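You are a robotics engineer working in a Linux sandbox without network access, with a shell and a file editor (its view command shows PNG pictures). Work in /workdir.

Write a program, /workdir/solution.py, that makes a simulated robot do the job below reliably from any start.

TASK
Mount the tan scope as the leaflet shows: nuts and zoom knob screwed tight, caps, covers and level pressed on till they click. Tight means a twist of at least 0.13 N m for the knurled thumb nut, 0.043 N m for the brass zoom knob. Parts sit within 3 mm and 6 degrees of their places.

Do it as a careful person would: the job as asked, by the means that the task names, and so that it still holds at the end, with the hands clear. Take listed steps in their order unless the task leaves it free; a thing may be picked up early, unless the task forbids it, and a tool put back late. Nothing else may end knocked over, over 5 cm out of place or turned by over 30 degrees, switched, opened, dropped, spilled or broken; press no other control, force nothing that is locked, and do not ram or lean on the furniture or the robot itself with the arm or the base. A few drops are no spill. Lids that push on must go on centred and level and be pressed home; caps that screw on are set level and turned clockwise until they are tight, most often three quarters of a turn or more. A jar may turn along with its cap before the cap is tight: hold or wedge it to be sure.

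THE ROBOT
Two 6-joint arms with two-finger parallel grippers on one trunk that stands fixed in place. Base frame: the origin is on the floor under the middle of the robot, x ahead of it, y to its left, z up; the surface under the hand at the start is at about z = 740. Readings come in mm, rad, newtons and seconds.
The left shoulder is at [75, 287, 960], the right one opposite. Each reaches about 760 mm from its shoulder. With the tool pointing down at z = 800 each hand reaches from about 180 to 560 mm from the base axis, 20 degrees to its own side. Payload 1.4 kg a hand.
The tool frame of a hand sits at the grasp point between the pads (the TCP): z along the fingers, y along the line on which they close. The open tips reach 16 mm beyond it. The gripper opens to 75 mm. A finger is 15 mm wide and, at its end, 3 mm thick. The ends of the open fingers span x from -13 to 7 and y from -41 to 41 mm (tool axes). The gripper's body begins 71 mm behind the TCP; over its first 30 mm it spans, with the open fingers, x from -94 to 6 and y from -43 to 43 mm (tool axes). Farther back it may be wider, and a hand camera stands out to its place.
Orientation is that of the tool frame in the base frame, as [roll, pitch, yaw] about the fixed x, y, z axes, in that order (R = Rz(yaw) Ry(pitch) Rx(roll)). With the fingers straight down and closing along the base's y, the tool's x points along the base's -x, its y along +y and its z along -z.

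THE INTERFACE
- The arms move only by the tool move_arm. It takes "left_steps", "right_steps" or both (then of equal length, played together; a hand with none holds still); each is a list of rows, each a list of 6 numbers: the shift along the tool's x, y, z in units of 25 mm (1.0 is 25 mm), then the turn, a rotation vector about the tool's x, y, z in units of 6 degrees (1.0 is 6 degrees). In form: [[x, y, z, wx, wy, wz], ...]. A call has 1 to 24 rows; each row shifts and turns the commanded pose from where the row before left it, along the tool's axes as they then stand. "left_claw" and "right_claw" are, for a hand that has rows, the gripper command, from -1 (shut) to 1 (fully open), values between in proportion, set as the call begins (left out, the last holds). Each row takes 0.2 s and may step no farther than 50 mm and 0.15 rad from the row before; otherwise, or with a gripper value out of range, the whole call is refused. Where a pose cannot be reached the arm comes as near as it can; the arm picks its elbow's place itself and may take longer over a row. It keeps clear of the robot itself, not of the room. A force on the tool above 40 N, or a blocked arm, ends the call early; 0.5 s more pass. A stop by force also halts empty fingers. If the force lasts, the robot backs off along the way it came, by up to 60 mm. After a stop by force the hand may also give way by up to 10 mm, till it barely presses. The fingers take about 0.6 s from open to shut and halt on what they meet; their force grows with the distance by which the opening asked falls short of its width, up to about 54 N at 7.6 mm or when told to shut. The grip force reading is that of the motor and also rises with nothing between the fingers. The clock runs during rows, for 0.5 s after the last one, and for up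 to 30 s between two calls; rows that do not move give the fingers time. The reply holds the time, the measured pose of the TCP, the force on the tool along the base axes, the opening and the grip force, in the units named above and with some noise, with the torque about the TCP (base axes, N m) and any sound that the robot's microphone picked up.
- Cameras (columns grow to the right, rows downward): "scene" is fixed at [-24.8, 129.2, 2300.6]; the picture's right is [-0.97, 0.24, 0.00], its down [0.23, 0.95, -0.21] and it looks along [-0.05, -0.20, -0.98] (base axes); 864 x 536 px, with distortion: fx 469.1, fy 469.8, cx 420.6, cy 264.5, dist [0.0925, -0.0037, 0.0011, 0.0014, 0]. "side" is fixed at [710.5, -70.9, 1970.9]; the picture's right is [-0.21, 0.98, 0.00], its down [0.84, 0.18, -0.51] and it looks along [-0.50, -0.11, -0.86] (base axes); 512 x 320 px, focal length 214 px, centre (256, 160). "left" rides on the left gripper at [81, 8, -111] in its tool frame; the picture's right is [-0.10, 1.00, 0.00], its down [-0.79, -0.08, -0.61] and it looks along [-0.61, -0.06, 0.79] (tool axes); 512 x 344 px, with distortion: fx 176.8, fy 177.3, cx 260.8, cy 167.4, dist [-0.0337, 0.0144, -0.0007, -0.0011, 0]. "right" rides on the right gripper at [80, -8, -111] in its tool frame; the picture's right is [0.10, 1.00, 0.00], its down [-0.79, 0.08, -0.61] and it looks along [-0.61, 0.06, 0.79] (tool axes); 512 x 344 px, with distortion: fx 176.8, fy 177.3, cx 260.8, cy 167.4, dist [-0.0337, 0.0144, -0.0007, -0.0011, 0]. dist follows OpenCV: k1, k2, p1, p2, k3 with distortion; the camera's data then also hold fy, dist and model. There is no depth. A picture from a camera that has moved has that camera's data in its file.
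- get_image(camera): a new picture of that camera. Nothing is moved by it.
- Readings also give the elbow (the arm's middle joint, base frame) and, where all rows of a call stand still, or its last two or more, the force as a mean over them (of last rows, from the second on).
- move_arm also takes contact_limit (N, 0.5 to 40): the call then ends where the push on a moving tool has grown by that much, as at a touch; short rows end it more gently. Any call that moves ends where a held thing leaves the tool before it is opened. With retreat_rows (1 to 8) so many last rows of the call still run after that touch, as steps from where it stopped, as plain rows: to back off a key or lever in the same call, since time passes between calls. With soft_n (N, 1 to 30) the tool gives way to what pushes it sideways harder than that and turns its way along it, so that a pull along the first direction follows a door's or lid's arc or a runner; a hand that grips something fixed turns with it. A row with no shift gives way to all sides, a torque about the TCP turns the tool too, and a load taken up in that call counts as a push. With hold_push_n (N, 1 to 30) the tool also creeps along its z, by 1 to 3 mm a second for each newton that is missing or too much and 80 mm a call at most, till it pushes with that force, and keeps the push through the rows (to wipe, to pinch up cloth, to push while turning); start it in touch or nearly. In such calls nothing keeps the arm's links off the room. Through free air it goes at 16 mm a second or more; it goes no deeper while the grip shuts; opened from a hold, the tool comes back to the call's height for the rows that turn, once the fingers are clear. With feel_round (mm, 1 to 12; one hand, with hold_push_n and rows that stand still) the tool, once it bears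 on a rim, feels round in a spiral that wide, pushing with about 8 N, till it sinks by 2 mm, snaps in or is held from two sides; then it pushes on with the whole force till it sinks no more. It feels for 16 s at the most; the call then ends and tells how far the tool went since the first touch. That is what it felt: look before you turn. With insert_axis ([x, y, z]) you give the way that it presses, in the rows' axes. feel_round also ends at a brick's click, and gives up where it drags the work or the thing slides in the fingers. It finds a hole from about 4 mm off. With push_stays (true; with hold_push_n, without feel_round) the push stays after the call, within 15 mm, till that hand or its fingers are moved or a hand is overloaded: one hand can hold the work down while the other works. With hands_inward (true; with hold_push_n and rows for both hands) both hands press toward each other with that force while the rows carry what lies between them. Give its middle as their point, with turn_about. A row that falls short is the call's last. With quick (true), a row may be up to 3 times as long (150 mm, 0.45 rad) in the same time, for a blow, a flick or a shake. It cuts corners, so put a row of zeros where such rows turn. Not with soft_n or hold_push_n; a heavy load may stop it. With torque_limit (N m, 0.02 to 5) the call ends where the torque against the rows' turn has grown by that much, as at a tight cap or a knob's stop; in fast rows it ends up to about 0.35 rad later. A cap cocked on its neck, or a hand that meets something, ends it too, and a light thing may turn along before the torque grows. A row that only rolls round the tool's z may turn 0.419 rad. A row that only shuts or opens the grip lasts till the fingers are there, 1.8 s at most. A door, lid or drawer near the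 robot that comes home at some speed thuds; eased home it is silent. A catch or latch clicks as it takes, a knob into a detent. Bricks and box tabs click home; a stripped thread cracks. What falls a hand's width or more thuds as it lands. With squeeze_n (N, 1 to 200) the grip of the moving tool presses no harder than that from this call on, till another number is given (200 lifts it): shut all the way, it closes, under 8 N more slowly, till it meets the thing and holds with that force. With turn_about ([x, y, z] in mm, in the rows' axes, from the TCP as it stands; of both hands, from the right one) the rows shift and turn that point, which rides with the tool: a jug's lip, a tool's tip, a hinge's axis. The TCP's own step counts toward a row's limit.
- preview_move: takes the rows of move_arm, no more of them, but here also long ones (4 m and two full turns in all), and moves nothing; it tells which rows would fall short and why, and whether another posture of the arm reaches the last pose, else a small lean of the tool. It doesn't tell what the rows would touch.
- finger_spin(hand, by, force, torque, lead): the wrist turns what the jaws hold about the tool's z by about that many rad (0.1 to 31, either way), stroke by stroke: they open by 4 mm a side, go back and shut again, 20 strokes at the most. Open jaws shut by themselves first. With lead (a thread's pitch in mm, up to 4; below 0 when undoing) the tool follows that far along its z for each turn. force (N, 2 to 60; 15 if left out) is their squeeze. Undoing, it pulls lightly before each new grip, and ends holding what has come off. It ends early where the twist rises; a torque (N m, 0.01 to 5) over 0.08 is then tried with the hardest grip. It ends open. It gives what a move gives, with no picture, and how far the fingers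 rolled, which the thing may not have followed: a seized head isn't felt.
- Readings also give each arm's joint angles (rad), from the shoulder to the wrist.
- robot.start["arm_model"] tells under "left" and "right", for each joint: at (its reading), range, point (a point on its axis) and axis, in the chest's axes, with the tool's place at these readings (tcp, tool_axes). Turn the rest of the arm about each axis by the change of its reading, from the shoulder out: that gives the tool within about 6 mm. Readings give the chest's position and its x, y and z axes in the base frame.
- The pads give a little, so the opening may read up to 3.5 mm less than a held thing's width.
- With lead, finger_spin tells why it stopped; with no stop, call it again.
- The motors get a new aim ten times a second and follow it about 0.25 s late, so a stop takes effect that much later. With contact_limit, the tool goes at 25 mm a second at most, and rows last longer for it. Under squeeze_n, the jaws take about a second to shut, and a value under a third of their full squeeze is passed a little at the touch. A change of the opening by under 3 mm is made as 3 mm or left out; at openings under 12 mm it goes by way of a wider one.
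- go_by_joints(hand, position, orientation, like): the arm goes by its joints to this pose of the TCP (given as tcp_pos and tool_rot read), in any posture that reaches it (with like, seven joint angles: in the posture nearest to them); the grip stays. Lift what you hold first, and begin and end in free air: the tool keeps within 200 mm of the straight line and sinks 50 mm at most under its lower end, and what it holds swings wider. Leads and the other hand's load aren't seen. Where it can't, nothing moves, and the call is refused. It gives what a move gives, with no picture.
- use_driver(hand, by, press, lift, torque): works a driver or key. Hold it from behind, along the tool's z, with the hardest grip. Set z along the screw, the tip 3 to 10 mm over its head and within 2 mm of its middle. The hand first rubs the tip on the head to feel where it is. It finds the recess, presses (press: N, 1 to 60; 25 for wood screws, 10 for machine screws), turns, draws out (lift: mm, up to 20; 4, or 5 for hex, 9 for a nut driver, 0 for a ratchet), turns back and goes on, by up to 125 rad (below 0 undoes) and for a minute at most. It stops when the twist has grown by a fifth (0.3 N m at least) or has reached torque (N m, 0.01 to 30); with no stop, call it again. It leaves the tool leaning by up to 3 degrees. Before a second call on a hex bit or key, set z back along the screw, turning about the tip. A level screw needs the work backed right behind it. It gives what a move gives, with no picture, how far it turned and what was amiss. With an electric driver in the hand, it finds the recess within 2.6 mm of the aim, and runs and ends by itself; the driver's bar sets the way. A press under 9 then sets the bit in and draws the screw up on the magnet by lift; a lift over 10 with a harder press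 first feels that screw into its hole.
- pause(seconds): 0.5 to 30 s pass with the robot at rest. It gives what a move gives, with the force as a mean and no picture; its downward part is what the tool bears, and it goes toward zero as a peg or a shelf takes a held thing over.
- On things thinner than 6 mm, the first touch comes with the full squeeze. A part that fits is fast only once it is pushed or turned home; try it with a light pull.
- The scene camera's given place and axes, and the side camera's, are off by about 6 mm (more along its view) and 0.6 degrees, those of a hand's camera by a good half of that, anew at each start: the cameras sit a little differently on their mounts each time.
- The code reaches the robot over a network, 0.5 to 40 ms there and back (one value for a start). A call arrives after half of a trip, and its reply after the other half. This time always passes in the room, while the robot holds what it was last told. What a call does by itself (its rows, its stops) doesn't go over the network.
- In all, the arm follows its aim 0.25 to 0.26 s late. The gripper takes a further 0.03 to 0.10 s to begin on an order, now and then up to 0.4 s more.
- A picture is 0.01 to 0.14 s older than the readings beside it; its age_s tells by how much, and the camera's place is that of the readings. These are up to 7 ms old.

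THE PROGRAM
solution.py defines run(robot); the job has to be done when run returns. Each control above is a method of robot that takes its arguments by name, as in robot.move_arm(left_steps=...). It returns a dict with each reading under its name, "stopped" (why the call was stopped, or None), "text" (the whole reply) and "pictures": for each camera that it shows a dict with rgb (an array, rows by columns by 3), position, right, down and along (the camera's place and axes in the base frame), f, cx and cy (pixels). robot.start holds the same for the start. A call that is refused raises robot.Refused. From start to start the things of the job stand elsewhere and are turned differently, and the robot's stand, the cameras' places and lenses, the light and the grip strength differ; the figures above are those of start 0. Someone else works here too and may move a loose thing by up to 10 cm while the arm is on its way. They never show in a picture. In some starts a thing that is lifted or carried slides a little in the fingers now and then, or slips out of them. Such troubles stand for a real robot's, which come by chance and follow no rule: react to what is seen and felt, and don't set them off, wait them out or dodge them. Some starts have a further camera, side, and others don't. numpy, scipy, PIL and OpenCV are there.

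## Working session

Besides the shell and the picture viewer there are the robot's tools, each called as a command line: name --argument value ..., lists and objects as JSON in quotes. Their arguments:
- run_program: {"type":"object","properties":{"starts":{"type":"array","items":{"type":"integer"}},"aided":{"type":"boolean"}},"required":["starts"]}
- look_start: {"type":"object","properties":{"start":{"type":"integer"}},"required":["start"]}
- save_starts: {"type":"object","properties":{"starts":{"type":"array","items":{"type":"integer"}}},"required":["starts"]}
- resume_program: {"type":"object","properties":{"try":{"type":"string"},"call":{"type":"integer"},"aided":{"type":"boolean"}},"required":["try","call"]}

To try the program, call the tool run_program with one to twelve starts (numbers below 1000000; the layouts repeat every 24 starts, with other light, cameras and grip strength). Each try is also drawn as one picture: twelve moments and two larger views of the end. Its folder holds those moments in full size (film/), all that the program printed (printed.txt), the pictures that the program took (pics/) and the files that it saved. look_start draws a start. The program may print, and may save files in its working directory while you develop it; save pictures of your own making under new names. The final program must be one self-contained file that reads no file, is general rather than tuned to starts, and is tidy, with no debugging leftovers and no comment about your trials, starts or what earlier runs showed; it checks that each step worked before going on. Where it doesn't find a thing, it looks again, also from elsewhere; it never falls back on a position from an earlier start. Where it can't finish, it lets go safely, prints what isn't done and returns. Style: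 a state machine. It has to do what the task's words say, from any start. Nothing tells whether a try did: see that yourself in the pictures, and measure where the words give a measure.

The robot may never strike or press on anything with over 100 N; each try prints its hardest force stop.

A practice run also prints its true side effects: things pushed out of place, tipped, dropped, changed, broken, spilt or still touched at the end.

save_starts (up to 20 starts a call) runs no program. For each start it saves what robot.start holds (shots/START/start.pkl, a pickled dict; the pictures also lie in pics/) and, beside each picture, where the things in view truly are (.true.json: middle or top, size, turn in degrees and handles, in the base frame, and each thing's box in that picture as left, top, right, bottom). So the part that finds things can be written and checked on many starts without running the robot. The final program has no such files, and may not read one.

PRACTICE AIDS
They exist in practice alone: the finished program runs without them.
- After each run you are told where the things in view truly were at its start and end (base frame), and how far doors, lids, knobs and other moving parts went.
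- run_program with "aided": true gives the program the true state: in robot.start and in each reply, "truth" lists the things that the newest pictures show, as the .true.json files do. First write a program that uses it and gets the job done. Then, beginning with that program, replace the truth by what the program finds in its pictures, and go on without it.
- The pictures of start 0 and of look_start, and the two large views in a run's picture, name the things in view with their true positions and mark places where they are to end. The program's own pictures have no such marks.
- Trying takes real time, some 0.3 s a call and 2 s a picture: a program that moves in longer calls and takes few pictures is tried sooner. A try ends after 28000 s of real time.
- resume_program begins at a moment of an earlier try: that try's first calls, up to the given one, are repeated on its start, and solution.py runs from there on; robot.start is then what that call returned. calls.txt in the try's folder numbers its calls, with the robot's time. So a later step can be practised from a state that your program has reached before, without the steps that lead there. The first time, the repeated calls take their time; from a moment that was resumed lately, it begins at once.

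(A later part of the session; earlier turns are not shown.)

```bash
cd /workdir; grep -v "stops so far" runs/030_start109/log.txt | sed -n 673,772p | cut -c1-190
```

```text
STATE assist near left nut call 604 t 933 cpu 108
   vantage ('left', array([403., 173., 981.]), array([-0.  , -0.34, -0.94])) 0.1s
STATE insert near left nut call 605 t 936 cpu 108
   settle 0.8 in 2 trim [1.0 1.4 2.6|0.6 -0.1 0.1]
   look 608 right [0.9 -1.6 -1.1|-0.1 -0.1 -0.0] jig:0.41/129 board:0.89/43 scope:0.36/167 red strap:0.37/122 plain strap:0.63/28 nut:0.33/100 small cap:0.63/22 small cover:0.72/22 nut:0.47/
    held [-0.8 0.1 -1.2|-0.0 0.3 0.0] 
   look 609 left [0.1 -1.1 1.3|-0.2 -0.2 0.1] jig:0.75/61 board:0.84/51 scope:0.73/125 plain strap:0.68/25 nut:0.71/18 nut:0.74/10 small cap:0.80/26 level:0.77/51 nut:0.89/6 hand:0.88/82 jig
   settle 0.9 in 2 trim [-0.1 1.4 2.2|0.6 -0.3 0.1]
   look 612 right [-0.0 -0.6 -1.0|0.0 -0.1 -0.0] jig:0.39/120 board:0.88/42 scope:0.34/170 red strap:0.40/104 plain strap:0.67/27 nut:0.35/100 large cap:0.64/6 small cap:0.60/24 small cover:
    held [-0.9 0.1 -1.3|-0.0 0.5 0.0] 
   look 613 left [-0.3 0.1 0.2|-0.0 -0.1 0.0] jig:0.73/59 board:0.87/51 scope:0.73/119 plain strap:0.70/23 nut:0.64/18 nut:0.61/7 small cap:0.80/26 level:0.76/51 nut:0.90/6 hand:0.87/83 jig 
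   settle 0.6 in 5 trim [0.4 1.5 3.0|0.5 -0.5 -0.1]
   cmd 619 h 11.5 f 0 off [ 0.6 -0.  12.7] rot [ 0.  -0.3 -0. ] F [-0. -1.  1.] 
   cmd 620 h 9.2 f 0 off [ 0.5  0.6 10.5] rot [ 0.1 -0.5  0.1] F [-1. -1.  1.] 
   cmd 621 h 6.9 f 0 off [ 0.9  0.6 10. ] rot [ 0.5 -0.7  0.1] F [-2. -2.  5.] 
   cmd 622 h 4.6 f 0 off [0.9 2.2 9.3] rot [ 0.9 -1.   0.1] F [-3. -5.  7.] 
   cmd 623 h 2.3 f 0 off [1.3 3.  9.3] rot [ 1.  -1.1  0.3] F [-4. -5.  7.] 
   cmd 624 h 8.3 f 5 off [-0.   0.5  7. ] rot [ 0.6 -0.4 -0.1] F [ 5.  5. -2.] 
   cmd 625 h 6.0 f 0 off [0.7 0.8 8.4] rot [ 0.4 -0.6 -0. ] F [ 0.  1. -0.] 
   look 626 right [-0.4 -0.1 -1.1|-0.1 -0.1 0.0] jig:0.35/130 board:0.88/41 scope:0.33/161 red strap:0.42/107 plain strap:0.60/24 nut:0.29/90 large cap:0.53/7 small cap:0.66/23 small cover:0
    held [-1.0 0.1 -1.3|-0.0 0.6 0.1] 
   look 627 left [-0.2 -0.1 0.0|0.0 -0.0 0.0] jig:0.75/64 board:0.87/50 scope:0.73/125 plain strap:0.68/24 nut:0.71/18 small cap:0.79/25 level:0.77/51 nut:0.89/7 hand:0.89/82 jig [-0.6 0.8 0
   cmd 628 h 11.9 f 0 off [ 0.2  0.8 12.3] rot [ 0.  -0.4  0.1] F [ 0.  1. -2.] 
   cmd 629 h 1.4 f 0 off [0.3 1.3 6.6] rot [ 0.6 -0.6 -0.1] F [3. 2. 1.] 
   cmd 630 h 11.9 f 0 off [-0.7 -0.3 12.5] rot [ 0.2 -0.2 -0.1] F [-0. -0. -2.] 
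   cmd 631 h 1.4 f 0 off [ 2.7  2.2 10.2] rot [ 1.5 -1.3 -0.1] F [-1. -0.  3.] 
   cmd 632 h 11.9 f 0 off [ 0.4  1.5 11.6] rot [ 0.3 -0.2  0.1] F [ 0. -2. -1.] 
   cmd 633 h 1.4 f 0 off [ 3.5  4.4 10.5] rot [ 1.5 -1.3  0. ] F [-1. -2.  2.] 
   cmd 634 h 11.9 f 0 off [-1.3  0.4 11.8] rot [ 0.4 -0.4 -0.1] F [ 1.  1. -2.] 
   cmd 635 h 1.4 f 0 off [-0.6  1.2  5.7] rot [ 0.7 -0.6  0.1] F [-6. -9.  9.] 
   cmd 636 h 11.9 f 0 off [-0.7  0.   8.3] rot [-0.1  0.2  0.4] F [-2.  1. -2.] 
   cmd 637 h 1.4 f 0 off [-0.8  1.6  5.5] rot [ 0.7 -0.1  0.9] F [ -9. -10.   9.] 
   cmd 638 h 11.9 f 0 off [-1.5  2.1  9.8] rot [-0.   0.   0.1] F [-0. -0. -2.] 
   cmd 639 h 1.4 f 0 off [-1.9  3.5  6. ] rot [ 0.6 -0.2  0.6] F [ -9. -12.  11.] 
   cmd 640 h 11.9 f 0 off [-1.7  0.3 12.7] rot [ 0.5 -0.1  0.3] F [ 1.  3. -2.] 
   cmd 641 h 1.4 f 0 off [-0.9  1.1  6. ] rot [ 0.9 -0.5  0.6] F [-4. -3.  3.] 
   cmd 642 h 11.9 f 0 off [-0.6  0.8  7.7] rot [-0.1  0.4  0.7] F [-2. -1. -2.] 
   cmd 643 h 1.4 f 0 off [-0.4  3.2  5.1] rot [0.6 0.  1. ] F [-14. -19.  13.] 
   cmd 644 h 11.9 f 0 off [-2.2  0.5  8. ] rot [-0.1  0.1 -0.1] F [ 7.  8. -8.] 
   cmd 645 h 1.4 f 0 off [-2.8  1.7  5.3] rot [ 0.6 -0.3  0.1] F [-10. -12.  11.] 
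   cmd 646 h 11.9 f 0 off [-3.4 -0.5  8.4] rot [0.1 0.2 0.7] F [  3.  10. -10.] 
   cmd 647 h 1.4 f 0 off [-3.3  1.1  5.2] rot [ 0.9 -0.1  1.4] F [ -9. -12.  12.] 
   cmd 648 h 11.9 f 0 off [-4.3  1.8  7.3] rot [-0.2  0.6  1.2] F [-4. -7.  1.] 
   cmd 649 h 1.4 f 0 off [-2.7  4.8  5.1] rot [ 0.8 -0.1  1.1] F [-12. -17.  12.] 
   cmd 650 h 11.9 f 0 off [-5.4  0.7  8.2] rot [0.2 0.3 0.8] F [  5.   9. -10.] 
   cmd 651 h 1.4 f 0 off [-5.9  1.3  5.5] rot [ 0.8 -0.   1.2] F [-6. -6.  8.] 
   cmd 652 h 11.9 f 0 off [-5.2  1.1  7.1] rot [-0.3  0.9  1.9] F [-8. -6.  0.] 
   cmd 653 h 1.4 f 0 off [-4.8  2.5  5. ] rot [0.7 0.3 2.2] F [-12. -16.  12.] 
   cmd 654 h 11.9 f 0 off [-5.1  2.6  7.5] rot [0.1 0.4 0.9] F [-1. -1. -4.] 
   cmd 655 h 1.4 f 0 off [-5.   3.9  5.1] rot [ 1.  -0.2  0.8] F [-10. -14.  11.] 
   cmd 656 h 7.3 f 0 off [-5.2  4.2  7.3] rot [ 0.3 -0.1  0.3] F [ 0.  0. -1.] 
   cmd 657 h 9.6 f 0 off [-6.   4.6  7.7] rot [ 0.2 -0.1  0.3] F [ 3.  3. -5.] 
   cmd 658 h 11.9 f 0 off [-5.2  3.5  8. ] rot [ 0.1 -0.1  0. ] F [ 4.  5. -7.] 
   cmd 659 h 14.2 f 0 off [-5.2  2.2  8.1] rot [-0.4  0.2 -0.1] F [ 6.  7. -8.] 
  ENTER near left nut False aim [-0.  0.] h 8.1
   settle 8.9 in 1 trim [0.1 1.5 2.4|0.5 -0.4 -0.0]
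   look 661 right [-1.3 -1.3 -2.3|-0.1 -0.1 0.4] jig:0.22/155 board:0.87/46 scope:0.16/163 red strap:0.23/152 plain strap:0.03/46 nut:0.16/85 large cap:0.64/7 small cap:0.62/22 small cover:0
    held [-1.0 0.1 -1.1|-0.0 0.1 0.1] 
   look 662 left [-0.0 -0.1 -0.0|0.0 0.0 0.0] jig:0.64/63 board:0.89/52 scope:0.72/125 plain strap:0.65/23 nut:0.71/17 nut:0.66/7 small cap:0.78/25 level:0.77/51 hand:0.89/82 jig [-7.2 2.0 0
   settle 8.0 in 0 trim [0.1 1.5 2.4|0.5 -0.4 -0.0]
   look 663 right [-0.7 0.7 -0.9|-0.1 0.0 0.0] jig:0.38/141 board:0.91/44 scope:0.36/165 red strap:0.32/94 plain strap:0.59/26 nut:0.30/91 large cap:0.62/7 small cap:0.56/20 small cover:0.71
    held [-0.9 0.1 -0.9|-0.0 -0.4 0.1] 
   look 664 left [-0.1 -0.1 0.0|0.0 -0.0 0.0] jig:0.74/57 board:0.85/52 scope:0.72/127 plain strap:0.65/22 nut:0.71/17 small cap:0.78/26 level:0.77/51 hand:0.89/81 jig [-7.4 2.1 0.6|-0.0 -0.
   settle 9.3 in 0 trim [0.1 1.5 2.4|0.5 -0.4 -0.0]
   look 665 right [-0.1 0.1 -0.0|-0.0 0.0 0.0] jig:0.33/152 board:0.92/43 scope:0.35/165 red strap:0.36/93 plain strap:0.58/26 nut:0.31/91 large cap:0.65/7 small cap:0.60/20 small cover:0.72
    held [-1.1 0.1 -0.7|-0.0 -1.1 0.1] 
   look 666 left [0.0 0.0 0.0|-0.0 0.0 0.0] jig:0.78/55 board:0.88/52 scope:0.72/124 plain strap:0.66/22 nut:0.71/17 small cap:0.76/25 level:0.78/51 nut:0.89/7 hand:0.89/82 jig [-7.5 2.1 0.6
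   settle 9.4 in 0 trim [0.1 1.5 2.4|0.5 -0.4 -0.0]
   look 667 right [-0.0 0.0 0.0|-0.0 0.0 0.0] jig:0.33/150 board:0.92/43 scope:0.35/167 red strap:0.34/94 plain strap:0.60/25 nut:0.31/92 large cap:0.64/7 small cap:0.61/19 small cover:0.69/
    held [-1.2 0.1 -0.6|-0.0 -1.5 0.1] 
   look 668 left [-0.0 0.0 0.0|-0.0 0.0 -0.0] jig:0.68/56 board:0.86/52 scope:0.71/126 plain strap:0.69/23 nut:0.73/18 small cap:0.76/25 level:0.78/49 nut:0.88/7 hand:0.88/84 jig [-7.6 2.1 0
   settle 9.4 in 0 trim [0.1 1.5 2.4|0.5 -0.4 -0.0]
TROUBLE insert the near left nut can't be brought over its place
STATE recover near left nut call 668 t 988 cpu 113
   cmd 669 h 7.3 f 0 off [-0.4  1.9  4.9] rot [0.1 0.  0.2] F [ 5.  7. -3.] 
   cmd 670 h 9.6 f 0 off [-0.5  2.   5.7] rot [0.1 0.  0.2] F [ 7.  8. -7.] 
   cmd 671 h 11.9 f 0 off [-1.9  0.8  5.9] rot [-0.2  0.3  0.4] F [ 3.  8. -7.] 
   fingers 672 31.2 -> 31.2 0.0
   look 674 right [2.8 -0.9 0.2|-0.1 0.0 -0.5] jig:0.20/135 board:0.89/37 scope:0.33/171 red strap:0.43/107 plain strap:0.55/32 nut:0.49/7 nut:0.58/20 nut:0.43/67 large cap:0.71/9 small cap:
STATE search near left nut call 675 t 999 cpu 114
   vantage ('left', array([383., 112., 886.]), array([ 0.15,  0.09, -0.98])) 0.1s
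   look 678 left [0.0 -0.0 0.3|-0.1 0.1 -0.2] jig:0.49/286 board:0.89/87 scope:0.66/319 red strap:0.40/63 plain strap:0.44/47 nut:0.79/28 nut:0.63/34 nut:0.55/40 large cap:0.64/25 small cap:
   vantage ('left', array([354., 223., 848.]), array([ 0.74, -0.2 , -0.64])) 0.1s
   look 680 left [0.7 1.6 -0.0|-0.3 -0.0 -0.7] jig:0.52/155 board:0.87/35 scope:0.47/185 red strap:0.53/40 plain strap:0.41/29 nut:0.19/6 nut:0.63/24 small cap:0.80/61 big cover:0.70/73 hand
  discover 2 True [] 0.6s | ['']
STATE choose near left nut call 680 t 1011 cpu 115
  plan nut [-42.  52.  86.] left Seat cost 0.4 (0.0 0.2 0.2) w 20.4 take z,x [ 0.34 -0.53 -0.78] [-0.43  0.65 -0.63] leave [ 0.57 -0.29 -0.77] [-0.69  0.35 -0.64] 0.1s
STATE approach near left nut call 680 t 1011 cpu 115
   look 682 left [0.7 2.2 0.1|0.3 0.1 -0.2] jig:0.48/180 board:0.88/49 stands:0.16/6 scope:0.55/225 red strap:0.52/27 plain strap:0.62/37 nut:0.53/38 nut:0.19/33 nut:0.44/13 nut:0.64/12 big 
STATE grasp near left nut call 682 t 1014 cpu 116
   settle 2.3 in 1 trim [0.8 -0.8 -0.1|-0.3 -0.1 -0.0]
   look 684 left [0.1 0.0 -0.0|0.1 0.1 -0.1] jig:0.48/190 board:0.82/48 stands:0.04/6 scope:0.54/240 red strap:0.53/20 plain strap:0.58/41 nut:0.54/41 nut:0.23/39 nut:0.39/9 nut:0.73/9 knob:
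   settle 0.9 in 2 trim [1.6 -0.2 1.0|-0.2 -0.6 0.3]
   fingers 688 0 -> 19.4 54.5
   cmd 689 h 7.9 f 0 off [ 0.3 -0.1  6.4] rot [-0.1 -0.2 -0. ] F [ 4. -3. -6.] 
   cmd 690 h 10.1 f 0 off [0.5 0.2 6.8] rot [-0.1 -0.3  0.1] F [ 3. -2. -9.] 
   cmd 691 h 12.4 f 0 off [0.1 0.5 7.3] rot [ 0.1 -0.1  0.1] F [  5.  -4. -16.] 
TROUBLE grasp the near left nut is stuck
STATE recover near left nut call 691 t 1022 cpu 116
   cmd 692 h 9.6 f 0 off [0.2 0.6 6.6] rot [ 0.  -0.   0.1] F [ 5. -3. -9.] 
```

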